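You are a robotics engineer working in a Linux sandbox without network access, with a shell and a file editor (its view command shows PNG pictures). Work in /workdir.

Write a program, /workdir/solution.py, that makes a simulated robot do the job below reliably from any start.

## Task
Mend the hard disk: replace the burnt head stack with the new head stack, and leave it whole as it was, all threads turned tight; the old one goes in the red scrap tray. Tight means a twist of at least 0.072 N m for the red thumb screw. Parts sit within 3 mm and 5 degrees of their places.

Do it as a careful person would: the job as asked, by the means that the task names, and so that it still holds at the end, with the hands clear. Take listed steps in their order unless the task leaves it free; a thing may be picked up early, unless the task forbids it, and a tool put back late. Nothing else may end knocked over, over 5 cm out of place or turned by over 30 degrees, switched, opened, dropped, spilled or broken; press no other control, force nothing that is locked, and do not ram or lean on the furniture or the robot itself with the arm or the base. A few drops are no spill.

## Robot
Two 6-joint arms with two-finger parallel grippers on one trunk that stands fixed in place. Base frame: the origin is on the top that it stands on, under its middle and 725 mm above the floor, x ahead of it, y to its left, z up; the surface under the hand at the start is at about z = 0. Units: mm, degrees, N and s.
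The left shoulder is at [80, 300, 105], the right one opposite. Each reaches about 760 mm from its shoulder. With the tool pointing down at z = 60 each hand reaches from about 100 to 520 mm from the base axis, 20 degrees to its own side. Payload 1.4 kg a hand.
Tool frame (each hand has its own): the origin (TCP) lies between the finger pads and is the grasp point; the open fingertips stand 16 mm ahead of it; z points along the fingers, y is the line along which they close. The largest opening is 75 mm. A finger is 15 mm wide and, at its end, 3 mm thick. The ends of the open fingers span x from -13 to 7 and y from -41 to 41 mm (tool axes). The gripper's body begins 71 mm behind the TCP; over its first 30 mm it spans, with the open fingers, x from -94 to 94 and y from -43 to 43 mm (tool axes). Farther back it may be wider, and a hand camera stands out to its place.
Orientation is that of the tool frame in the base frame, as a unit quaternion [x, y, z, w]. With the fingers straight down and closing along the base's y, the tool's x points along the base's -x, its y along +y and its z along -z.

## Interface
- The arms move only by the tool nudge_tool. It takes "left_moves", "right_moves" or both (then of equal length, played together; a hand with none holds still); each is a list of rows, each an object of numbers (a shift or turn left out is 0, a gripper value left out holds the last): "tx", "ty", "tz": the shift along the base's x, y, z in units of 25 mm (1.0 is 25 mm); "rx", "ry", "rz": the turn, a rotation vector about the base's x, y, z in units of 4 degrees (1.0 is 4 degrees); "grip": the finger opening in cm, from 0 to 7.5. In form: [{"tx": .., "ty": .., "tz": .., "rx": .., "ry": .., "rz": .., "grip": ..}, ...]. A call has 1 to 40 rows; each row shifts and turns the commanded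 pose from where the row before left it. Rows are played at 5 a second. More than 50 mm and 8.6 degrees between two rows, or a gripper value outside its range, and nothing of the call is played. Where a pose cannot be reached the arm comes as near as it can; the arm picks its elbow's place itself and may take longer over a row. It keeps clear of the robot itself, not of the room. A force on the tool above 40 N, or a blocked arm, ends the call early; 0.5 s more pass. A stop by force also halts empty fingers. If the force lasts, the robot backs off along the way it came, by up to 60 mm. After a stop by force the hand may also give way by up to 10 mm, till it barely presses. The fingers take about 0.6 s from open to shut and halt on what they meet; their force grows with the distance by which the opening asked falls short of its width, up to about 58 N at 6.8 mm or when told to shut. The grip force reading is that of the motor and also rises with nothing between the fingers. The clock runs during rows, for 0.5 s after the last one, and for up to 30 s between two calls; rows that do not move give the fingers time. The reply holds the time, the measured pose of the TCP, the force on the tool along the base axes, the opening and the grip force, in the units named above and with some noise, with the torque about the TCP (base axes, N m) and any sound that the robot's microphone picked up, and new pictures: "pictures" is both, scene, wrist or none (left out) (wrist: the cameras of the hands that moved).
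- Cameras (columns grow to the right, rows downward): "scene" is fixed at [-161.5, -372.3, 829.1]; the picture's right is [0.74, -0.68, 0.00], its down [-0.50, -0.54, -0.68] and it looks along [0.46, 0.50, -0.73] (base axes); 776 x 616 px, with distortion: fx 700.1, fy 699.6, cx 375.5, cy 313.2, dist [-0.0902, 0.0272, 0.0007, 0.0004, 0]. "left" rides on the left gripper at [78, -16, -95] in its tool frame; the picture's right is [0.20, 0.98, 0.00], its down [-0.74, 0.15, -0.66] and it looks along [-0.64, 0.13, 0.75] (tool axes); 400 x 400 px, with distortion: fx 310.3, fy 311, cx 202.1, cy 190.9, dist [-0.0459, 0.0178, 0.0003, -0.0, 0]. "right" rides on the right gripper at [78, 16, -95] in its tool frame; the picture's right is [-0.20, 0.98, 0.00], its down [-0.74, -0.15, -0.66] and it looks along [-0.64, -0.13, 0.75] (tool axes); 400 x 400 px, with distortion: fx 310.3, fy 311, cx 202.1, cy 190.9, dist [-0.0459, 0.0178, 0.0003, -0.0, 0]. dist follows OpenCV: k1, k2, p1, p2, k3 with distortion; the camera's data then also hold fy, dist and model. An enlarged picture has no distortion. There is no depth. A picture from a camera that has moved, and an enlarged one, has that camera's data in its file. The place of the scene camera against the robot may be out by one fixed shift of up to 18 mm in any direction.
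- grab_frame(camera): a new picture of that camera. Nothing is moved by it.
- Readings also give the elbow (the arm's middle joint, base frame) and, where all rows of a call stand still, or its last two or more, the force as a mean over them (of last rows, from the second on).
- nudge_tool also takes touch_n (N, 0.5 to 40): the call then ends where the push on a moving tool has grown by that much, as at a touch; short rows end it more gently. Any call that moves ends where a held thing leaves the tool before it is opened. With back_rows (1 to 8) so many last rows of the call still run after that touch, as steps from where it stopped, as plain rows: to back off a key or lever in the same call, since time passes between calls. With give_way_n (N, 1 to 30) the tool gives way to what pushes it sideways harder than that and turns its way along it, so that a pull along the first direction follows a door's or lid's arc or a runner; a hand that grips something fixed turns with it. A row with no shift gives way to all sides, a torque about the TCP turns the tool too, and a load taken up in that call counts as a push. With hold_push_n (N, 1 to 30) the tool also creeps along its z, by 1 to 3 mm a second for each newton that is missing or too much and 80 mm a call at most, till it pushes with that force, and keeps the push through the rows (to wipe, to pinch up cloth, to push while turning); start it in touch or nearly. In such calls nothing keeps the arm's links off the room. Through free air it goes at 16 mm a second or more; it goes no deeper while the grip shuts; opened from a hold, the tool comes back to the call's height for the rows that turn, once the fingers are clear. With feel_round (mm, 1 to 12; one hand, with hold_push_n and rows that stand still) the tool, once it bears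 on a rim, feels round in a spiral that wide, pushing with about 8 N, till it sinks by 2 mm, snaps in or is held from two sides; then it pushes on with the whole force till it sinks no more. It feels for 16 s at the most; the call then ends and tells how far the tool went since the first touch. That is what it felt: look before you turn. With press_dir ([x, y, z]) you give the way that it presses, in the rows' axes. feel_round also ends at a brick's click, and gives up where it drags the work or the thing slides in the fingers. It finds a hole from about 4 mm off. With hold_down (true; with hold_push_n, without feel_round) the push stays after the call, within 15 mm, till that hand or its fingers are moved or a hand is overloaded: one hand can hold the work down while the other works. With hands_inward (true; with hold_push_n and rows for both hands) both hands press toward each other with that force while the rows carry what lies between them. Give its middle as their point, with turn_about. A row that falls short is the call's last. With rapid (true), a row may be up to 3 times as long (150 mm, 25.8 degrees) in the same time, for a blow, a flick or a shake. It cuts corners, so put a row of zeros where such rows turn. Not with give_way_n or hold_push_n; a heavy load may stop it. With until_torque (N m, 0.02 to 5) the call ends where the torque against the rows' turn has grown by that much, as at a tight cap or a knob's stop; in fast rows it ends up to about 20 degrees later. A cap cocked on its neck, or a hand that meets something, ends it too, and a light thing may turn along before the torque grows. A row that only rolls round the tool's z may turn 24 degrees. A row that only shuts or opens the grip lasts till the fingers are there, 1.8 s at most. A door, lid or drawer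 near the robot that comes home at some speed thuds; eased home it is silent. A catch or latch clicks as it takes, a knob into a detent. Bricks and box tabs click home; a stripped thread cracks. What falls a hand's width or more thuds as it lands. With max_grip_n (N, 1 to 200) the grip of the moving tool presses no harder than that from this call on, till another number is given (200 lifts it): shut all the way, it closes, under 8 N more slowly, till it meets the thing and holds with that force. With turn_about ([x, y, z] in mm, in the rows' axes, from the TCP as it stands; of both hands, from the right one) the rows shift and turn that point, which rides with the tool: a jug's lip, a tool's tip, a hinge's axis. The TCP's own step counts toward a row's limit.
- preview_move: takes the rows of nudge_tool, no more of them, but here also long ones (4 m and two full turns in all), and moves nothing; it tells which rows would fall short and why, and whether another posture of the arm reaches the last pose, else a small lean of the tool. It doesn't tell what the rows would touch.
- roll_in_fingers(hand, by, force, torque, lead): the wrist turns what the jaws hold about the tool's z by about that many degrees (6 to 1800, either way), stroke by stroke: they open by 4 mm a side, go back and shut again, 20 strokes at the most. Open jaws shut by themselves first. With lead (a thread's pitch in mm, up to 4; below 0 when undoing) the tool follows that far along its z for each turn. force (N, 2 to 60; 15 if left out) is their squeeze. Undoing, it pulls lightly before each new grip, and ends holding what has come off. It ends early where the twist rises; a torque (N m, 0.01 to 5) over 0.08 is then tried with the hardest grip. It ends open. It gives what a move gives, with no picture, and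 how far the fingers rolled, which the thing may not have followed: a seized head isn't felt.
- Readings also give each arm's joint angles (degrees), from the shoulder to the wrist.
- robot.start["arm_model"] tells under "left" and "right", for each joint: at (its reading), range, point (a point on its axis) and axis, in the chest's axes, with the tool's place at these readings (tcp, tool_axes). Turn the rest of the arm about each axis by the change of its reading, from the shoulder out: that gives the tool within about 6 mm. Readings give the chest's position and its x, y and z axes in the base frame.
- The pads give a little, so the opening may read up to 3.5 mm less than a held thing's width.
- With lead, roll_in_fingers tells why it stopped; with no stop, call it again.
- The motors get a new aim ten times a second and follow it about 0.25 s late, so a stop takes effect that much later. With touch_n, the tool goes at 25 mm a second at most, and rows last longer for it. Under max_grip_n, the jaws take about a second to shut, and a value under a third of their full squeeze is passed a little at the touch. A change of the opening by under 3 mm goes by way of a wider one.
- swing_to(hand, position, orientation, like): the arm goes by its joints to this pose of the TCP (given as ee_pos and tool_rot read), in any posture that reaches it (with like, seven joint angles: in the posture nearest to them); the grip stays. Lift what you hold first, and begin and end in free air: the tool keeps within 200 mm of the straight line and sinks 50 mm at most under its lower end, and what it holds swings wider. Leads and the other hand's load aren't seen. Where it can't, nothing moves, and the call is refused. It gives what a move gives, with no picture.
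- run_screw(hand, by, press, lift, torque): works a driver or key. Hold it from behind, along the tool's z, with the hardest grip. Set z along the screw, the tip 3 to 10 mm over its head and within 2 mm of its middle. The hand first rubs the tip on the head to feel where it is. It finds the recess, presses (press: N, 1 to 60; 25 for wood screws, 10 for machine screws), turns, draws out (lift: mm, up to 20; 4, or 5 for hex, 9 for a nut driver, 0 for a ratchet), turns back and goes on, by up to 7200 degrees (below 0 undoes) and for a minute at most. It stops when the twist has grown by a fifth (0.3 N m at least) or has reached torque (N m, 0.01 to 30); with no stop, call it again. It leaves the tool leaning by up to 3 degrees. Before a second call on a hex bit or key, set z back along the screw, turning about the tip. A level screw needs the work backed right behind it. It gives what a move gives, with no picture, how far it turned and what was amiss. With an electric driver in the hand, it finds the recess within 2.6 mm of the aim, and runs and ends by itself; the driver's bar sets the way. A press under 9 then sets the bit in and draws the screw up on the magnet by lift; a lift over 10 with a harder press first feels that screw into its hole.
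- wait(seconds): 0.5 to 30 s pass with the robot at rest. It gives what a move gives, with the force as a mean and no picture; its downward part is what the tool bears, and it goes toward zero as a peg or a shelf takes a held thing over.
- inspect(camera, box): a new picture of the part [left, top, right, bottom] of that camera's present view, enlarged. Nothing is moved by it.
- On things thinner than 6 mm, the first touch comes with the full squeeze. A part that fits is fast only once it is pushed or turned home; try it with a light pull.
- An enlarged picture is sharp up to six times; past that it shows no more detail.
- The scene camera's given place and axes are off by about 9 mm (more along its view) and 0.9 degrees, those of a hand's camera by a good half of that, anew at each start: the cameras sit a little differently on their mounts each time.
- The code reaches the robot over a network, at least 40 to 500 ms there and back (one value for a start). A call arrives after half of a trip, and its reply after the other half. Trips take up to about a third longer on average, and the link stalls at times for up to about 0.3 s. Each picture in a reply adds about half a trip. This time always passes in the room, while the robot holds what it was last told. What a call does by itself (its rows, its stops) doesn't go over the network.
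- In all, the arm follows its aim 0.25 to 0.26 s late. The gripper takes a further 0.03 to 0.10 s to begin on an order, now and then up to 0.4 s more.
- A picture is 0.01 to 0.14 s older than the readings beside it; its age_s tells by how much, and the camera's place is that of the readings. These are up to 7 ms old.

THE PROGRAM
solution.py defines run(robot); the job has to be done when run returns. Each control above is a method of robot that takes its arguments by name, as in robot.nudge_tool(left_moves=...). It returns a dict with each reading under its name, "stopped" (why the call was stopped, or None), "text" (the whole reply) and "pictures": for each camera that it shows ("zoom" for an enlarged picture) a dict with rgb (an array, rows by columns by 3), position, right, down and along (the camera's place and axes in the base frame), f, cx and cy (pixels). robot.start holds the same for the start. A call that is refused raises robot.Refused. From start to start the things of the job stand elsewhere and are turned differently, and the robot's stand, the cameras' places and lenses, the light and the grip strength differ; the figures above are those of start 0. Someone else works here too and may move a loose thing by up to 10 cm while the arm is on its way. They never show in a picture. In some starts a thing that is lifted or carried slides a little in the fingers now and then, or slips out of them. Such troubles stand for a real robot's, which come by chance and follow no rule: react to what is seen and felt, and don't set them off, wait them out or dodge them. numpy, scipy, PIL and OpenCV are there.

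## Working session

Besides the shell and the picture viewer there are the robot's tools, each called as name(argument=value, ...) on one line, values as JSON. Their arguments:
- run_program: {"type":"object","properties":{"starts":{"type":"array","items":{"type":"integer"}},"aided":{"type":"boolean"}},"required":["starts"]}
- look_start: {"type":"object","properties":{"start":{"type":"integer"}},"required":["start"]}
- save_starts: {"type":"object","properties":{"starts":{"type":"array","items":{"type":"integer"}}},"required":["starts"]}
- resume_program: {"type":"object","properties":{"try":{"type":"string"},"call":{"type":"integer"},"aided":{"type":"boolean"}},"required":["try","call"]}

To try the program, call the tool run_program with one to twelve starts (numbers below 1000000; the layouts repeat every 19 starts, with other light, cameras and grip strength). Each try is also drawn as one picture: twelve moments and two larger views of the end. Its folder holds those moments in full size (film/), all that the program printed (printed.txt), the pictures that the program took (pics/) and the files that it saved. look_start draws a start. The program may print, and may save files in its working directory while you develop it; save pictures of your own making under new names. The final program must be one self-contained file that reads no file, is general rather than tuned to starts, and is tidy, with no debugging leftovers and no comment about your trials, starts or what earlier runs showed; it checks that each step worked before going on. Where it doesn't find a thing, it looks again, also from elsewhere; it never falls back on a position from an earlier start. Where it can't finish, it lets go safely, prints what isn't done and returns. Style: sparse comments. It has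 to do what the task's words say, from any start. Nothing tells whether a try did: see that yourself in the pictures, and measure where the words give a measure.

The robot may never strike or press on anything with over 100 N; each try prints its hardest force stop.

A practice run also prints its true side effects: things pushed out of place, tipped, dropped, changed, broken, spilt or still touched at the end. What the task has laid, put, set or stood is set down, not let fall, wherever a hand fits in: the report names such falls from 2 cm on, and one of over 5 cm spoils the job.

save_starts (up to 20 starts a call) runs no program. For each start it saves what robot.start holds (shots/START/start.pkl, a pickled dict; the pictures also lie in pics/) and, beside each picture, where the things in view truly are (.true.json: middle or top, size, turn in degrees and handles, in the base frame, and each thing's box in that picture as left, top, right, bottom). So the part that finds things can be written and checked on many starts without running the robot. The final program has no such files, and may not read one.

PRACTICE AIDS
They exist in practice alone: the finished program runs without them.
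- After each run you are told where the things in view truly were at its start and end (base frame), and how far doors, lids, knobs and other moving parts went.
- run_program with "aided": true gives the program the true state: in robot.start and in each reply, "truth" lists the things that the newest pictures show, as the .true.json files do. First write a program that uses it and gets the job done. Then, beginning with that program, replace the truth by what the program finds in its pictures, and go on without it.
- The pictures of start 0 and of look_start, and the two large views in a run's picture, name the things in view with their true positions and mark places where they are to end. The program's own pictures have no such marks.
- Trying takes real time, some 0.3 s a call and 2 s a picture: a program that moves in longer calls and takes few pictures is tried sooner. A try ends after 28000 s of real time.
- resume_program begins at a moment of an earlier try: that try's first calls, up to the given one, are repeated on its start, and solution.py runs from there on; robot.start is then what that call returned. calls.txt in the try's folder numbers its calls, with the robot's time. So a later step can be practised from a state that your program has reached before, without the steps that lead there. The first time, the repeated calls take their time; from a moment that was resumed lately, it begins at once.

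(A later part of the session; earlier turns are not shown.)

View /workdir/v/a.jpg

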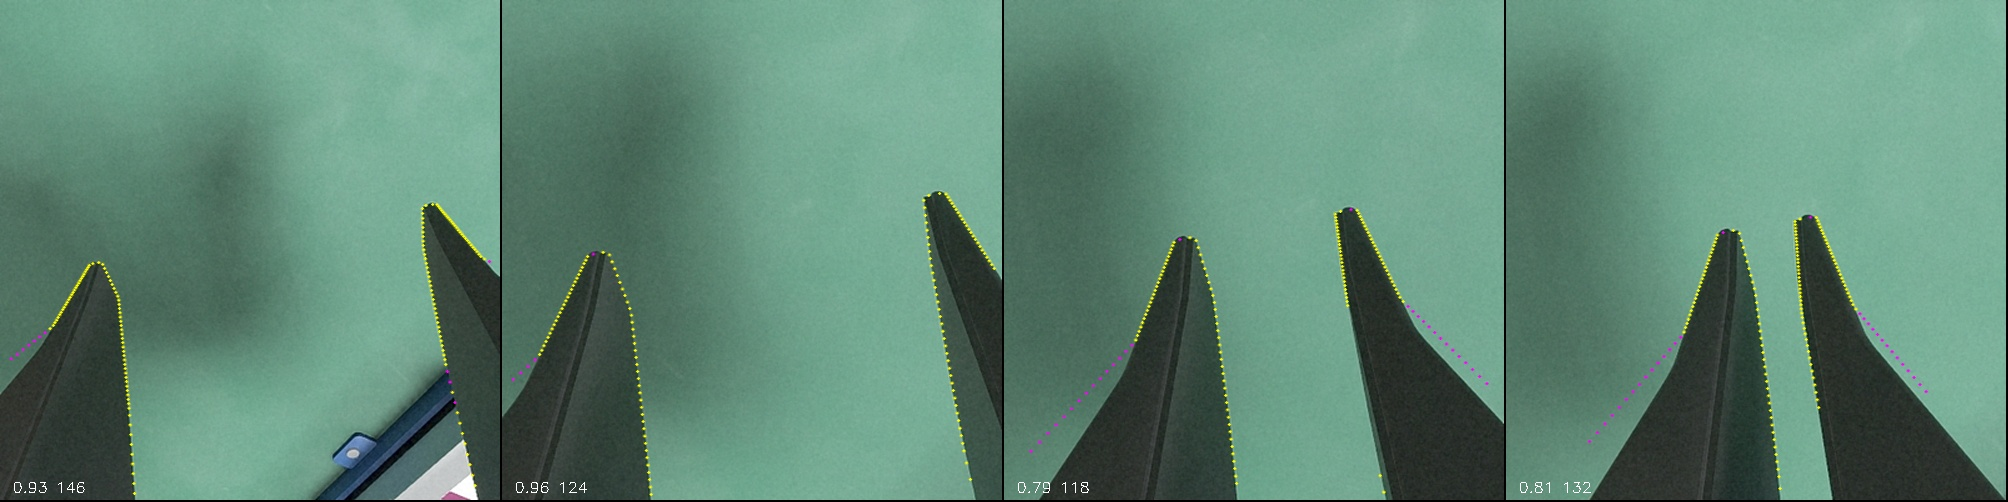

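```bash
cd /workdir && ls && ls src exp runs && cat src/a_geom.py src/b_vision.py
```

```text
dbg.py
exp
mont.py
pics
plot.py
runs
shots
solution.py
src
start0
v
exp:
a1.py
a2.py
fing.py
geo1.pkl
geo1.py
geo2.pkl
geo2.py
geo3.pkl
kin0.py
kin1.py

runs:
002_start1
003_start0
004_start0
004_start3
004_start4
004_start6
005_start0
005_start3
006_start3
006_start6
007_start0
007_start12
007_start4
008_start1
008_start4
008_start9

src:
a_geom.py
b_vision.py
d_arm.py
import cv2
import numpy as np
from scipy.spatial import ConvexHull
from scipy.spatial.transform import Rotation

cv2.setNumThreads(1)

# ---------------------------------------------------------------- geometry (mm, degrees)

UP = np.array([0.0, 0.0, 1.0])
DOWN = np.diag([-1.0, 1.0, -1.0])
norm = np.linalg.norm


def unit(v):
    v = np.asarray(v, float)
    return v / (norm(v, axis=-1, keepdims=True) + 1e-12)


def rotm(v):
    return cv2.Rodrigues(np.radians(np.asarray(v, float)))[0]


def rotv(R):
    return Rotation.from_matrix(R[:3, :3]).as_rotvec(degrees=True)


def rotz(angle):
    return rotm([0, 0, angle])


def pose(p=(0, 0, 0), R=np.eye(3)):
    T = np.eye(4)
    T[:3, :3], T[:3, 3] = R, p
    return T


def flat_pose(x, y, z, yaw=0.0):
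    return pose([x, y, z], rotz(yaw))


def inv(T):
    return pose(-T[:3, :3].T @ T[:3, 3], T[:3, :3].T)


def apply(T, X):
    return np.asarray(X, float) @ T[:3, :3].T + T[:3, 3]


def shifted(T, d):
    return pose(T[:3, 3] + d, T[:3, :3])


def twist_pose(x):
    return pose(x[:3], rotm(x[3:]))


def pose_twist(T):
    return np.r_[T[:3, 3], rotv(T)]


def adjoint(T):
    """Takes a small twist in the frame T to the frame in which T is given."""
    R = T[:3, :3]
    return np.block([[R, np.radians(np.cross(T[:3, 3], R.T).T)], [np.zeros((3, 3)), R]])


def wrap(angle, period=360.0):
    return (angle + period / 2) % period - period / 2


def bearing(v):
    return np.degrees(np.arctan2(v[1], v[0]))


def heading(angle):
    return rotz(angle)[:, 0]


def yaw_of(T):
    return bearing(T[:2, 0])


def tilt_of(T):
    return np.degrees(np.arccos(np.clip(T[2, 2], -1, 1)))


def spread(*sigmas):
    return np.diag(np.square(np.array(sigmas, float)))


def circle(r, x=0.0, y=0.0, n=32):
    a = np.arange(n) * 2 * np.pi / n
    return np.c_[np.cos(a), np.sin(a)] * r / np.cos(np.pi / n) + [x, y]


def rect(x0, x1, y0, y1, r=0.0):
    corners = np.array([[x1 - r, y1 - r], [x0 + r, y1 - r], [x0 + r, y0 + r], [x1 - r, y0 + r]], float)
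    if not r:
        return corners
    a = np.radians(np.arange(4)[:, None] * 90 + np.linspace(0, 90, 5))
    return (corners[:, None] + r * np.stack([np.cos(a), np.sin(a)], -1)).reshape(-1, 2)


# ---------------------------------------------------------------- fitting shapes to pictures

# What grows across an edge toward its inside; a minus sign means that it falls.
RED, GREEN, BLUE, LIGHT, ANY = 1, 2, 3, 4, 5


class Picture:
    """An undistorted picture with its colour features, scaled so that 1 is a clear step."""

    def __init__(self, shot):
        self.rgb = np.ascontiguousarray(shot["rgb"]).astype(np.uint8)
        self.f, self.centre = shot["f"], np.array([shot["cx"], shot["cy"]]) - 0.5
        axes = np.array([shot["right"], shot["down"], shot["along"]]).T
        self.given = pose(shot["position"], Rotation.from_matrix(axes).as_matrix())
        self.size = np.array(self.rgb.shape[1::-1])
        self.blockers = []
        self.smooth = cv2.GaussianBlur(self.rgb.astype(np.float32), (0, 0), 0.8)
        r, g, b = cv2.split(self.smooth)
        total = r + g + b + 24
        light = np.log(total) / 0.25
        self.features = np.stack([(r - g) / total / 0.1, (g - np.maximum(r, b)) / total / 0.05,
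                                  (b - g) / total / 0.1, light, light])

    def project(self, P):
        return P[..., :2] / np.maximum(P[..., 2:], 1) * self.f + self.centre

    def rays(self, uv):
        d = (np.asarray(uv, float) - self.centre) / self.f
        return np.concatenate([d, np.ones_like(d[..., :1])], -1)

    def holds(self, uv, margin=0):
        return ((uv >= margin) & (uv <= self.size - 1 - margin)).all(-1)

    def feature(self, kind, uv):
        u = np.clip(np.rint(uv[..., 0]).astype(np.int32), 0, self.size[0] - 1)
        v = np.clip(np.rint(uv[..., 1]).astype(np.int32), 0, self.size[1] - 1)
        return self.features[abs(kind) - 1, v, u]

    def contrast(self, kind, uv, reach):
        step = self.feature(kind, uv - reach) - self.feature(kind, uv + reach)
        return np.clip(np.where(kind == ANY, abs(step), np.sign(kind) * step), -0.3, 1)


def hull_planes(points, grow=0.0):
    planes = np.unique(ConvexHull(points).equations.round(4), axis=0)
    planes[:, 3] -= grow
    return planes


def hidden(X, eye, solids):
    """Which points have a convex solid between them and the eye."""
    out = np.zeros(len(X), bool)
    for planes in solids:
        start = X @ planes[:, :3].T + planes[:, 3]
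        slope = planes[:, :3] @ eye + planes[:, 3] - start
        t = -start / np.where(abs(slope) < 1e-9, 1e-9, slope)
        out |= np.where(slope < 0, t, 0).max(1).clip(0) < np.where(slope < 0, 1, t).min(1).clip(None, 1)
    return out


class Shape:
    """A thing built of upright convex prisms, kept as points along their edges."""

    def __init__(self):
        self.rows = np.zeros((0, 15))
        self.solids, self.corners, self.names = [], [], []

    def prism(self, name, outline, z0, z1, rim=0, crease=0, step=2.5, foot=None, side=None, top=None):
        """rim, foot and side tell the outline's kind of edge there, crease that of the top's near edges."""
        foot, side = (rim if k is None else k for k in (foot, side))
        part, rows = len(self.names), []
        low = np.c_[outline, np.full(len(outline), z0)]
        high = np.c_[outline if top is None else top, np.full(len(outline), z1)]
        rise = unit(high - low) if z1 > z0 else np.tile(UP, (len(low), 1))
        out = unit(np.cross(np.roll(low, -1, 0) - low, rise))
        loops = [(high, UP, out, rim, crease), (low, -UP, out, foot, 0)] if z1 > z0 else [(high, UP, 0.02 * out - UP, rim, 0)]
        for loop, cap, sides, kind, inner in loops:
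            for p, d, n in zip(loop, np.roll(loop, -1, 0) - loop, sides):
                count = max(1, round(norm(d) / step))
                rows += [[*(p + (k + 0.5) / count * d), *unit(d), *cap, *n, kind, inner, part] for k in range(count)]
        count = round((z1 - z0) / step * 1.5)
        for i, (p, d) in enumerate(zip(low, high - low)):
            rows += [[*(p + (k + 0.5) / count * d), *rise[i], *out[i - 1], *out[i], side, 0, part] for k in range(count)]
        rows = np.array(rows)
        self.rows = np.vstack([self.rows, rows[(rows[:, 12:14] != 0).any(1)]])
        self.names.append(name)
        if z1 > z0:
            every = max(1, len(low) // 16)
            self.corners.append(np.vstack([low[::every], high[::every]]))
            self.solids.append(hull_planes(self.corners[-1], -0.12))
        return self

    def plus(self, other, T=np.eye(4), edges=True):
        both, rows = Shape(), other.rows.copy() if edges else other.rows[:0].copy()
        rows[:, :12] = (rows[:, :12].reshape(-1, 3) @ T[:3, :3].T).reshape(-1, 12)
        rows[:, :3] += T[:3, 3]
        rows[:, 14] += len(self.names)
        both.rows, both.names = np.vstack([self.rows, rows]), self.names + other.names
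        both.solids = self.solids + other.solids_at(T)
        both.corners = self.corners + [apply(T, c) for c in other.corners]
        return both

    def solids_at(self, T):
        return [planes @ inv(T) for planes in self.solids]

    def edges(self, pic, T):
        """The edge points in view: row, pixel, outward normal, kind, pixel shift for a twist."""
        eye, rows = inv(T)[:3, 3], self.rows
        sight = unit(eye - rows[:, :3])
        first, second = (sight * rows[:, 6:9]).sum(1), (sight * rows[:, 9:12]).sum(1)
        both = (first > 0) & (second > 0)
        kind = np.where(both, rows[:, 13], np.where((first > 0) | (second > 0), rows[:, 12], 0)).astype(int)
        P = apply(T, rows[:, :3])
        keep = np.flatnonzero((kind != 0) & (P[:, 2] > 20) & pic.holds(pic.project(P), 4))
        keep = keep[~hidden(P[keep], np.zeros(3), pic.blockers)]
        keep = keep[~hidden(rows[keep, :3], eye, self.solids)]
        rows, P, R = rows[keep], P[keep], T[:3, :3]
        flow = np.zeros((len(P), 2, 3))
        flow[:, 0, 0] = flow[:, 1, 1] = 1
        flow[:, :, 2] = -P[:, :2] / P[:, 2:]
        flow = (flow * (pic.f / P[:, 2, None, None])) @ R
        facing = np.where(first[keep, None] > 0, rows[:, 6:9], rows[:, 9:12])
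        other = rows[:, 6:9] + rows[:, 9:12] - facing
        outward = other - facing * (other * facing).sum(1, keepdims=True)
        normal = unit(np.einsum("nij,nj->ni", flow, rows[:, 3:6])[:, ::-1] * [1, -1])
        normal *= np.sign(np.einsum("ni,nij,nj->n", normal, flow, outward))[:, None]
        flow = np.concatenate([flow, np.radians(np.cross(rows[:, None, :3], flow))], 2)
        return keep, pic.project(P), normal, kind[keep], flow


def find_edges(pic, uv, normal, kind, reach):
    """Offset along each normal of the best edge of its kind, and how clear that edge is."""
    s = np.arange(-reach - 2, reach + 3, dtype=np.float32)
    line = (uv[:, None] + normal[:, None] * s[:, None]).astype(np.float32)
    aside = (normal[:, None, ::-1] * [1.5, -1.5]).astype(np.float32)
    colour = sum(cv2.remap(pic.smooth, line + k * aside, None, cv2.INTER_LINEAR,
                           borderMode=cv2.BORDER_REPLICATE) for k in (-1, 0, 1)) / 3
    slope = norm(colour[:, 2:] - colour[:, :-2], axis=2)
    low, mid, high = slope[:, :-2], slope[:, 1:-1], slope[:, 2:]
    sharp = mid / (norm(colour[:, 2:-2], axis=2) + 30)
    fits = pic.contrast(kind[:, None], line[:, 2:-2], normal[:, None] * 2.5).clip(0)
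    score = np.where(kind[:, None] == ANY, 1, fits) * sharp / (sharp + 0.08) * ((mid >= low) & (mid > high))
    i = np.arange(len(uv))
    k = (score * (1 - 0.4 * (s[2:-2] / reach) ** 2)).argmax(1)
    bend = np.maximum(2 * mid[i, k] - low[i, k] - high[i, k], 1e-6)
    return s[2:-2][k] + np.clip((high[i, k] - low[i, k]) / bend / 2, -0.5, 0.5), score[i, k]


def search(pic, shape, T, cov, tries=1200):
    """Coarse random search for the pose whose outline stands out best."""
    _, uv, normal, kind, flow = shape.edges(pic, T)
    rng = np.random.default_rng(0)
    if len(uv) < 8:
        return T
    pick = rng.permutation(len(uv))[:160]
    uv, normal, flow = (a[pick].astype(np.float32) for a in (uv, normal, flow))
    best, root = np.zeros((1, 6)), np.linalg.cholesky(cov + 1e-9 * np.eye(6))
    blur = np.median(norm(flow @ root, axis=(1, 2)))
    while blur > 1.5:
        x = best[rng.integers(len(best), size=tries)] + rng.normal(size=(tries, 6)) @ root.T
        x[:len(best)] = best
        at = uv + (x.astype(np.float32) @ flow.reshape(-1, 6).T).reshape(tries, -1, 2)
        reach = rng.uniform(2, 2.5 + blur / 3, (len(uv), 1)).astype(np.float32)
        score = (pic.contrast(kind[pick], at, normal * reach) * pic.holds(at)).mean(1)
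        best = x[np.argsort(-score)[:10]]
        root, blur, tries = root * 0.55, blur * 0.55, max(400, tries * 2 // 3)
    return T @ twist_pose(best[0])


class Fit:
    """The pose of a shape in a camera's frame, from pictures taken at one place."""

    def __init__(self, pics, shape, T, cov, coarse=True, tries=1200):
        guess, prior = T, np.linalg.inv(cov + 1e-9 * np.eye(6))
        if coarse:
            T = search(pics[0], shape, T, cov, tries)
        self.shape, self.info, self.share, self.count, self.matches = shape, np.zeros((6, 6)), 0.0, 0, []
        for reach in (7, 4, 3):
            self.matches = []
            for pic in pics:
                keep, uv, normal, kind, flow = shape.edges(pic, T)
                if len(keep):
                    offset, score = find_edges(pic, uv, normal, kind, reach)
                    self.matches.append((keep, offset, score, np.einsum("ni,nij->nj", normal, flow), uv, normal, pic))
            if not self.matches:
                break
            keep, offset, score, J = (np.concatenate([m[i] for m in self.matches]) for i in range(4))
            x, away = np.zeros(6), pose_twist(inv(guess) @ T)
            for width in np.geomspace(reach, max(0.6, reach / 6), 6):
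                miss = offset - J @ x
                weight = np.where(score > 0.15, score, 0) / (1 + (miss / width) ** 2) ** 2
                self.info = (J.T * weight) @ J
                x = np.linalg.solve(self.info + prior, (J.T * weight) @ offset - prior @ away)
            T = T @ twist_pose(x)
            self.parts, self.good = shape.rows[keep, 14].astype(int), (score > 0.2) & (abs(offset - J @ x) < 1.5)
            self.share, self.count = self.good.mean(), self.good.sum()
        self.T, self.cov = T, np.linalg.inv(self.info + prior)

    def seen(self, name):
        """How many edge points of that part were found, and how many were looked for."""
        if not self.matches:
            return 0, 0
        mine = np.isin(self.parts, [i for i, n in enumerate(self.shape.names) if n == name])
        return self.good[mine].sum(), mine.sum()
```

```bash
cd /workdir && cat src/d_arm.py dbg.py mont.py plot.py && cat exp/geo1.py
```

```text
# ---------------------------------------------------------------- arms

JOINTS = [0, 1, 3, 4, 5, 6]
SHOULDER, ROLL = 1, 5
FRICTION = np.array([0.55, 1.3, 0.95, 0.75, 0.85, 0.8])  # degrees by which a joint trails its aim
LAG = np.array([0, 0, 0, 0.45, 0.45, 0.45])  # rows by which the wrist trails the big joints
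STIFFNESS = np.radians([80, 80, 80, 10, 10, 10]) * 1000  # N mm per degree


class Failure(Exception):
    pass


class Stopped(Failure):
    pass


class Kinematics:
    """The arm's chain, with a Kalman filter on how the true tool pose differs from the readings."""

    OFFSET, SAG, SLACK, BASE, TIP, LOCAL = (slice(6 * i, 6 * i + 6) for i in range(6))
    LOCAL_COV = spread(0.5, 0.5, 0.5, 0.15, 0.15, 0.15)

    def __init__(self, model, chest):
        self.q0 = np.array(model["at"])[JOINTS]
        self.points = apply(chest, np.array(model["point"])[JOINTS])
        self.axes = unit(np.array(model["axis"])[JOINTS]) @ chest[:3, :3].T
        self.low, self.high = np.array(model["range"])[JOINTS].T
        self.home = chest @ pose(model["tcp"], Rotation.from_matrix(np.array(model["tool_axes"]).T).as_matrix())
        self.x = np.r_[np.zeros(6), 0, 0.2, 0, 0.8, 0.6, 0, -0.12, -0.04, 0, -0.05, -0.05, -0.05, np.zeros(18)]
        self.cov = spread(1, 1, 1, 2, 2, 3, 0, 0.3, 0.4, 1, 1, 0, *[0.04] * 6,
                          10, 10, 4, 1, 1, 1.5, 1, 1, 1, 0.4, 0.4, 0.4, *np.sqrt(np.diag(self.LOCAL_COV)))
        self.slack = np.zeros(6)

    def read(self, q):
        """The pose as the robot reads it, and its change for a degree of each joint."""
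        T, points, axes = np.eye(4), [], []
        for p, a, turn in zip(self.points, self.axes, q - self.q0):
            points.append(T[:3, :3] @ p + T[:3, 3])
            axes.append(T[:3, :3] @ a)
            R = rotm(a * turn)
            T = T @ pose(p - R @ p, R)
        T, axes = T @ self.home, np.array(axes)
        return T, np.vstack([np.radians(np.cross(axes, T[:3, 3] - points)).T, axes.T])

    def errors(self, q):
        T, J = self.read(q)
        load = -(np.degrees(J[2]) + np.cross(J[3:].T, T[:3, :3] @ [-40, 0, -110])[:, 2]) / 100
        return self.x[self.OFFSET] + self.x[self.SAG] * load + self.x[self.SLACK] * self.slack, load

    def true(self, q):
        T, J = self.read(q + self.errors(q)[0])
        return twist_pose(self.x[self.BASE]) @ T @ twist_pose(self.x[self.TIP] + self.x[self.LOCAL]), J

    def solve(self, goal, q, chain=None):
        for _ in range(30):
            T, J = (chain or self.true)(q)
            miss = np.r_[goal[:3, 3] - T[:3, 3], rotv(goal @ inv(T))]
            step = np.linalg.lstsq(J, miss, rcond=1e-4)[0]
            q = q + step * min(1, 25 / (abs(step).max() + 1e-9))
            if abs(miss).max() < 0.1:
                return q
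        return None

    def allows(self, q, margin=2.0):
        return q is not None and (q > self.low + margin).all() and (q < self.high - margin).all()

    def travel(self, dq):
        self.slack = np.clip(self.slack + np.sign(dq) * (abs(dq) - 0.03).clip(0) / 0.12, -1, 1)
        keep = np.exp(-norm(dq) / 40)
        self.x[self.LOCAL] *= keep
        self.cov[self.LOCAL] *= keep
        self.cov[:, self.LOCAL] *= keep
        self.cov[self.LOCAL, self.LOCAL] += (1 - keep ** 2) * self.LOCAL_COV

    def sensitivity(self, q):
        """The tool's twist, in its own frame, for each of the filter's numbers."""
        T, J = self.true(q)
        J = np.vstack([T[:3, :3].T @ J[:3], T[:3, :3].T @ J[3:]])
        return np.hstack([J, J * self.errors(q)[1], J * self.slack, adjoint(inv(T)), np.eye(6), np.eye(6)])

    def learn(self, q, seen, place, noise):
        """A thing known to be at `place` was seen at `seen` in the tool's frame."""
        before = self.x.copy()
        self.cov[self.LOCAL, self.LOCAL] += 0.1 * self.LOCAL_COV
        for _ in range(3):
            H = adjoint(inv(seen)) @ self.sensitivity(q)
            miss = pose_twist(inv(self.true(q)[0] @ seen) @ place)
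            gain = self.cov @ H.T @ np.linalg.inv(H @ self.cov @ H.T + noise)
            self.x = before + gain @ (miss + H @ (self.x - before))
        self.cov = self.cov - gain @ H @ self.cov
        self.cov = (self.cov + self.cov.T) / 2


class Arm:
    """Steers one arm by its joints, aiming past each joint's friction."""

    def __init__(self, robot, side):
        start = robot.start
        self.robot, self.side = robot, side
        self.kin = Kinematics(start["arm_model"][side], pose(start["chest position"], np.array(start["chest axes"]).T))
        self.q, self.aim = self.kin.q0.copy(), self.kin.q0.copy()
        self.lead = np.array([-FRICTION, FRICTION])
        self.take(start)
        self.mount = inv(self.kin.home) @ Picture(start["pictures"][side]).given
        self.foot = self.kin.points[0]

    @property
    def tool(self):
        return self.kin.true(self.q)[0]

    @property
    def camera(self):
        return self.tool @ self.mount

    def take(self, reply, via=()):
        self.reply, self.opening = reply, reply[self.side + "_opening"]
        q = np.array(reply[self.side + "_joint angles"])[JOINTS]
        T, J = self.kin.read(q)
        J = J[:3]
        q += J.T @ np.linalg.solve(J @ J.T + 9 * np.eye(3), reply[self.side + "_ee_pos"] - T[:3, 3])
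        for step in np.diff([self.q, *via, q], axis=0):
            self.kin.travel(step)
        self.q = q

    def rows(self, aims):
        poses = [self.kin.read(q)[0] for q in (self.aim, *aims)]
        steps = [np.r_[(b[:3, 3] - a[:3, 3]) / 25, rotv(b @ inv(a)) / 4] for a, b in zip(poses, poses[1:])]
        return [dict(zip(("tx", "ty", "tz", "rx", "ry", "rz"), s.round(5).tolist())) for s in steps]

    def play(self, aims, via=(), grip=None, **options):
        rows = self.rows(aims)
        if any(norm([r["rx"], r["ry"], r["rz"]]) > 2.1 or norm([r["tx"], r["ty"], r["tz"]]) > 1.95 for r in rows):
            options["rapid"] = True
        if grip is not None:
            rows[0]["grip"] = grip / 10
        reply = self.robot.nudge_tool(**{self.side + "_moves": rows}, **options)
        self.aim = aims[-1]
        self.take(reply, via)

    def follow(self, path, hold=2, **options):
        """Runs through joint angles, one set a row, and leaves each joint at rest within its friction."""
        aims, last, lean = [], self.q, self.aim - self.q
        middle = self.lead.mean(0)
        for q in path:
            step = q - last
            lean = np.where(abs(step) > 0.02, np.where(step > 0, self.lead[1], self.lead[0]), lean)
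            aims.append(q + lean + LAG * step)
            last = q
        self.play(aims + [last + lean] * hold + [last + middle], path[:-2], **options)
        return lean - middle

    def line(self, goal, speed=25.0, turn=7.0, q=None):
        q = self.q if q is None else q
        start = self.kin.true(q)[0]
        shift, spin = goal[:3, 3] - start[:3, 3], rotv(goal @ inv(start))
        count = int(max(norm(shift) / speed, norm(spin) / turn)) + 1
        path = []
        for s in np.r_[np.arange(1, count), count - 0.3, count] / count:
            q = self.kin.solve(pose(start[:3, 3] + s * shift, rotm(s * spin) @ start[:3, :3]), q)
            path.append(q)
        return path

    def grip(self, width, force=None):
        options = {} if force is None else {"max_grip_n": force}
        self.take(self.robot.nudge_tool(**{self.side + "_moves": [{"grip": width / 10}]}, **options))


import cv2,numpy as np
def overlay(fit,pics,scale=2,T=None,text=''):
    out=[]
    for pic in pics:
        im=np.clip(255*(pic.rgb[:,:,::-1]/255.)**.75,0,255).astype(np.uint8)
        im=cv2.resize(im,None,fx=scale,fy=scale,interpolation=cv2.INTER_CUBIC)
        keep,uv,n,kind,_=fit.shape.edges(pic,fit.T if T is None else T)
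        if len(keep):
            off,sc=find_edges(pic,uv,n,kind,3)
            for p,o,s in zip(uv,off,sc):
                q=tuple(int(round(a)) for a in ((p+.5)*scale-.5)*16)
                cv2.circle(im,q,14,(0,255,255) if s>.2 and abs(o)<1.5 else (255,0,255),-1,cv2.LINE_AA,4)
        cv2.putText(im,f'{text} {fit.share:.2f} {fit.count}',(4,im.shape[0]-8),0,.5,(255,255,255),1)
        out.append(im)
    return out
def bundle(build,G,views,free=None,iters=4,intr=False,sig=1.0):
    """views: dicts with pics, T, optional group/arg. Refines G in place."""
    free=free or list(G);groups=sorted({v.get('group',0) for v in views});n=len(free);N=n+3*len(groups)
    tot=np.zeros((len(groups),3))
    for it in range(iters):
        cache={}
        H=np.diag(np.r_[np.full(n,1/sig**2),np.full(N-n,.01 if intr else 1e9)]);b=np.zeros(N);rs=[]
        for v in views:
            key=v.get('arg',())
            if key not in cache:
                sh=build(G,*key);dX=[]
                for k in free:
                    for e in (1e-4,-1e-4):
                        o=build({**G,k:G[k]+e},*key)
                        if o.rows.shape==sh.rows.shape:break
                    dX.append((o.rows[:,:3]-sh.rows[:,:3])/e)
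                cache[key]=sh,np.stack(dX,-1)
            sh,dX=cache[key]
            f=Fit(v['pics'],sh,v['T'],v.get('cov',spread(3,3,3,2,2,2)),coarse=False);v['fit']=f
            if not v.get('fixed'): v['T']=f.T
            A=np.zeros((6+N,6+N));c=np.zeros(6+N)
            for pic in v['pics']:
                keep,uv,nr,kind,flow=sh.edges(pic,f.T)
                if not len(keep):continue
                off,sc=find_edges(pic,uv,nr,kind,4);J=np.zeros((len(keep),6+N));J[:,:6]=np.einsum('ni,nij->nj',nr,flow)
                J[:,6:6+n]=np.einsum('ni,nik->nk',J[:,:3],dX[keep]);g=6+n+3*groups.index(v.get('group',0))
                J[:,g]=(nr*(uv-pic.centre)).sum(1)/100;J[:,g+1:g+3]=nr*pic.f/310
                w=np.where(sc>.2,sc,0)/(1+(off/(2.5 if it<iters-2 else 1.))**2)**2;A+=(J.T*w)@J;c+=(J.T*w)@off;rs+=list(off[sc>.2])
            K=A[6:,:6]@np.linalg.inv(A[:6,:6]+np.linalg.inv(v.get('cov',spread(3,3,3,2,2,2))));H+=A[6:,6:]-K@A[:6,6:];b+=c[6:]-K@c[:6]
        x=np.linalg.solve(H,b)
        for k,d in zip(free,x):G[k]=G[k]+d
        tot+=x[n:].reshape(-1,3)
        for v in views:
            d=x[n:].reshape(-1,3)[groups.index(v.get('group',0))]
            for pic in v['pics']: pic.centre=pic.centre+d[1:]*pic.f/310;pic.f*=1+d[0]/100
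    print('median px',np.median(np.abs(rs)).round(3));s=np.sqrt(np.diag(np.linalg.inv(H)))
    print(', '.join(f'{k}={G[k]:.2f}'+(f'(±{e:.1f})' if e>.15 else '') for k,e in zip(free,s)))
    if intr:print(tot,s[n:])
import sys,cv2,numpy as np,os
def mont(files,out,cols=4,h=400):
    ims=[]
    for f in files:
        im=cv2.imread(f) if isinstance(f,str) else f
        im=cv2.resize(im,(int(im.shape[1]*h/im.shape[0]),h),interpolation=cv2.INTER_AREA if im.shape[0]>h else cv2.INTER_CUBIC)
        if isinstance(f,str): cv2.putText(im,os.path.basename(f)[:-4],(4,14),0,0.45,(0,255,255),1)
        ims.append(im)
    w=max(i.shape[1] for i in ims)
    ims=[np.pad(i,((0,2),(0,w-i.shape[1]+2),(0,0))) for i in ims]
    cols=min(cols,len(ims))
    while len(ims)%cols: ims.append(ims[0]*0)
    cv2.imwrite(out,np.vstack([np.hstack(ims[i:i+cols]) for i in range(0,len(ims),cols)]))
if __name__=='__main__':
    mont(sys.argv[3:],'/workdir/v/a.jpg',int(sys.argv[1]),int(sys.argv[2]))
import cv2,numpy as np
COL=[(0,0,255),(0,160,0),(255,0,0),(0,160,220),(200,0,200),(100,100,100)]
def plot(panels,out='/workdir/v/p.png',w=1400,h=130):
    ims=[]
    for name,ys in panels:
        im=np.full((h,w,3),255,np.uint8); ys=[np.asarray(y,float) for y in ys]
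        lo=min(np.nanmin(y) for y in ys);hi=max(np.nanmax(y) for y in ys)+1e-9
        f=lambda v:(h-6-(v-lo)/(hi-lo)*(h-12))
        if lo<0<hi: cv2.line(im,(0,int(f(0))),(w,int(f(0))),(200,200,200))
        for y,c in zip(ys,COL):
            p=np.c_[np.linspace(5,w-5,len(y)),f(y)].astype(np.int32);cv2.polylines(im,[p],False,c,1,cv2.LINE_AA)
            for q in p: cv2.circle(im,tuple(map(int,q)),1,c,-1)
        cv2.putText(im,f'{name} [{lo:.2f},{hi:.2f}]',(4,14),0,.45,(0,0,0));im[-1]=0;ims.append(im)
    cv2.imwrite(out,np.vstack(ims))
import sys,pickle,time; sys.path[:0]=['exp','.']
for f in ['src/a_geom.py','src/b_vision.py','dbg.py']: exec(open(f).read())
from mont import mont
np.set_printoptions(precision=2,suppress=True,linewidth=200)
G=dict(cx=73.5,cy=50.8,cz=30.6,cz0=14,l0=-61.5,l1=-24,l2=-17.5,ly=33,kr=8.7,kz=48.7,fr=13,fz=33,sr=7.3,sz0=35,sz1=44.7,bx=78.5,by=56,bz=10,ty=63.5,tz=4,tr=3)
def closed(g):
    s=Shape()
    s.prism('cover',rect(-g['cx'],g['cx'],-g['cy'],g['cy']),g['cz0'],g['cz'],-GREEN,0,4,foot=LIGHT,side=0)
    s.prism('label',rect(g['l0'],g['l1'],-g['ly'],g['ly']),g['cz'],g['cz'],LIGHT)
    s.prism('stripe',rect(g['l1'],g['l2'],-g['ly'],g['ly']),g['cz'],g['cz'],RED)
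    s.prism('knob',circle(g['kr']),g['fz'],g['kz'],GREEN,foot=0)
    s.prism('flange',circle(g['fr']),g['cz'],g['fz'],GREEN)
    for x in (-66,66):
        for y in (-43.5,43.5): s.prism('screw',circle(g['sr'],x,y),g['sz0'],g['sz1'],RED)
    s.prism('cradle',rect(-g['bx'],g['bx'],-g['by'],g['by']),0,g['bz'],BLUE,0,4)
    s.prism('tab',rect(-11,11,-69,69),0,3)
    for y in (-1,1): s.prism('bolt',circle(g['tr'],0,y*g['ty'],12),g['tz'],g['tz'],LIGHT)
    return s
MOUNT=pose([78,-16,-95],Rotation.from_matrix(np.array([[.2,.98,0],[-.74,.15,-.66],[-.64,.13,.75]]).T).as_matrix())
def fingers(opening):
    out=[]
    for s in (-1,1):
        P=np.array([[x,s*(opening/2+y),z] for x,y,z in [(7,0,16),(-7,0,16),(7,3,16),(-7,3,16),(18,0,-71),(-80,0,-71),(18,26,-71),(-80,26,-71)]])
        out.append(hull_planes(apply(inv(MOUNT),P),3))
    out.append(hull_planes(apply(inv(MOUNT),np.array([[x,y,z] for x in(-90,20) for y in (-90,90) for z in (-66,-100)]))))
    return out
if __name__=='__main__':
    sh=closed(G);ims=[];res={}
    for st in [0,3,4,6]:
        D=pickle.load(open(f'runs/004_start{st}/cal.pkl','rb'))
        c=[o for o in D['start']['truth'] if o['name']=='hard disk cover'][0]['centre'];W=flat_pose(c[0],c[1],0)
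        res[st]=[]
        for i,shot in D['pics']:
            p=Picture(shot);p.blockers=fingers(75);T0=inv(p.given)@W
            A=adjoint(inv(T0));cov=A@spread(6,6,6,2.5,2.5,2.5)@A.T
            t=time.time();f=Fit([p],sh,T0,cov,tries=2500);f=Fit([p],sh,f.T,cov/9)
            l=D['log'][i];E=pose_twist(inv(p.given)@W@inv(f.T))
            if st==0:print(st,i,round(f.share,2),f.count,E,np.sqrt(np.diag(f.cov)),round(time.time()-t,2))
            res[st].append(dict(shot=shot,T=f.T,info=f.info,share=f.share,log=l,W=W))
            if i%16==1: ims+=overlay(f,[p],1.25)
        print([round(r['share'],2).item() for r in res[st]])
    pickle.dump(res,open('exp/geo1.pkl','wb'))
    mont(ims,'v/a.jpg',4,500)
```

```bash
cd /workdir && cat exp/fing.py && cat exp/geo2.py | head -60 && tail -60 solution.py && cat shots/0/*scene*.true.json 2>/dev/null | head -c 3000; ls shots/0
```

```text
exec(open('exp/geo1.py').read().split("if __name")[0])
G=dict(b0=-7,f0=5,t0=2.4,z1=0,b1=-19,f1=7.5,t1=5.5,b2=-48,f2=13,t2=17,i0=0,i1=0,i2=0,z0=15.8)
def fing(g,o):
    s=Shape()
    for k in (-1,1):
        R=[rect(g['b%d'%i],g['f%d'%i],*sorted([k*(o/2+g['i%d'%i]),k*(o/2+g['t%d'%i])])) for i in range(3)]
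        s.prism('tip',R[1],g['z1'],g['z0'],-LIGHT,step=1.2,foot=0,top=R[0])
        s.prism('blade',R[2],-30,g['z1'],0,step=2.5,side=-LIGHT,top=R[1])
    return s
views=[]
for st in (1,4,9):
    for side,o,M,shot in pickle.load(open(f'runs/008_start{st}/cal.pkl','rb'))['pics']:
        p=Picture(shot);f=Fit([p],fing(G,o),inv(M),spread(4,4,4,.01,.01,.01))
        views.append(dict(pics=[p],T=f.T,arg=(round(o,1),),cov=spread(4,4,4,.1,.1,.1),M=M,fixed=True,tag=(st,side,o)))
for k in range(3):
    bundle(fing,G,views,[k for k in G if k not in('f0','z0','i0')],iters=4,sig=2)
    for v in views: v['T']=pose(v['fit'].T[:3,3],inv(v['M'])[:3,:3])
for v in views[:20]:
    f=Fit(v['pics'],fing(G,*v['arg']),inv(v['M']),spread(4,4,4,.3,.3,.3));print(v['tag'],pose_twist(inv(v['M'])@inv(f.T)),round(f.share,2))
print(views[0]['M'],views[5]['M'])
mont([overlay(v['fit'],v['pics'],1.25)[0] for v in views[6:10]],'v/a.jpg',4,500)
res=pickle.load(open('exp/geo2.pkl','rb'));M=pose([77.92,-16.22,-95.79],rotm([-34.34,-27.97,74.65]))
for st,m in zip(res,[[1.55,-.97,.73,-.14,-.23,-.18],[-5.51,-.93,-3.23,-.04,-.3,.09],[-1.57,5.82,3.95,.21,-.04,.17],[.63,-.97,-8.27,.73,.02,-.06]]):
    Mm=M@twist_pose(np.array(m));print(st,np.mean([pose_twist(Mm@Fit([Picture(r['shot'])],fing(G,75.1),inv(Mm),spread(4,4,4,.3,.3,.3)).T) for r in res[st][:5]],0))
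exec(open('exp/geo1.py').read().split("if __name__")[0])
res=pickle.load(open('exp/geo1.pkl','rb'));views=[]
for st in res:
    for r in res[st]:
        p=Picture(r['shot']);p.blockers=fingers(75);views.append(dict(pics=[p],T=r['T'],group=st,r=r))
bundle(closed,G,views,iters=5)
for v in views: v['r']['T']=v['T'];v['r']['info']=v['fit'].info
pickle.dump(res,open('exp/geo2.pkl','wb'))
bundle(closed,G,views,iters=4,intr=True)
for v in views: v['r']['T']=v['T'];v['r']['info']=v['fit'].info
pickle.dump(res,open('exp/geo3.pkl','wb'))
    def play(self, aims, via=(), grip=None, **options):
        rows = self.rows(aims)
        if any(norm([r["rx"], r["ry"], r["rz"]]) > 2.1 or norm([r["tx"], r["ty"], r["tz"]]) > 1.95 for r in rows):
            options["rapid"] = True
        if grip is not None:
            rows[0]["grip"] = grip / 10
        reply = self.robot.nudge_tool(**{self.side + "_moves": rows}, **options)
        self.aim = aims[-1]
        self.take(reply, via)

    def follow(self, path, hold=2, **options):
        """Runs through joint angles, one set a row, and leaves each joint at rest within its friction."""
        aims, last, lean = [], self.q, self.aim - self.q
        middle = self.lead.mean(0)
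        for q in path:
            step = q - last
            lean = np.where(abs(step) > 0.02, np.where(step > 0, self.lead[1], self.lead[0]), lean)
            aims.append(q + lean + LAG * step)
            last = q
        self.play(aims + [last + lean] * hold + [last + middle], path[:-2], **options)
        return lean - middle

    def line(self, goal, speed=25.0, turn=7.0, q=None):
        q = self.q if q is None else q
        start = self.kin.true(q)[0]
        shift, spin = goal[:3, 3] - start[:3, 3], rotv(goal @ inv(start))
        count = int(max(norm(shift) / speed, norm(spin) / turn)) + 1
        path = []
        for s in np.r_[np.arange(1, count), count - 0.3, count] / count:
            q = self.kin.solve(pose(start[:3, 3] + s * shift, rotm(s * spin) @ start[:3, :3]), q)
            path.append(q)
        return path

    def grip(self, width, force=None):
        options = {} if force is None else {"max_grip_n": force}
        self.take(self.robot.nudge_tool(**{self.side + "_moves": [{"grip": width / 10}]}, **options))


import pickle
np.set_printoptions(precision=2,suppress=True,linewidth=200)
def run(robot):
    f=open('log.txt','w')
    def log(*a): print(*a,file=f,flush=True)
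    a=Arm(robot,'left');b=Arm(robot,'right');rng=np.random.default_rng(0);L=[];pics=[]
    for arm,p in ((a,[250,400,90]),(b,[200,-170,90])):
        T=pose(p,rotz(bearing(np.array(p)-arm.foot))@DOWN)
        r=robot.swing_to(hand=arm.side,position=p,orientation=Rotation.from_matrix(T[:3,:3]).as_quat().tolist());arm.take(r);arm.aim=arm.kin.solve(T,arm.q,arm.kin.read)
        log(r['text'][:300],arm.q-arm.aim)
        for g in [75,45,20,8]:
            arm.grip(g)
            for box in ([[0,0,400,400],[70,30,330,290]] if g==75 else [[120,80,280,240]]):
                pics.append((arm.side,arm.opening,arm.mount,robot.inspect(camera=arm.side,box=box)['pictures']['zoom']))
    b.follow(b.line(pose([300,-330,100],DOWN)))
    for p in ([280,30,90],[250,200,80],[340,0,85]):
        T=pose(p,rotz(bearing(np.array(p)-a.foot))@DOWN)
        path=a.line(T);a.follow(path);log('go',a.q-path[-1])
        for i in range(36):
            d=rng.choice([.06,.12,.2,.3,.5,1,2],6)*np.sign(path[-1]-a.q+rng.normal(size=6)*1.5);q0=a.q;hold=i%3
            a.follow([q0+d],hold);L.append((p,hold,d,a.q-q0,a.reply['clock']))
    pickle.dump(dict(L=L,pics=pics),open('cal.pkl','wb'))
pics
start.pkl
```

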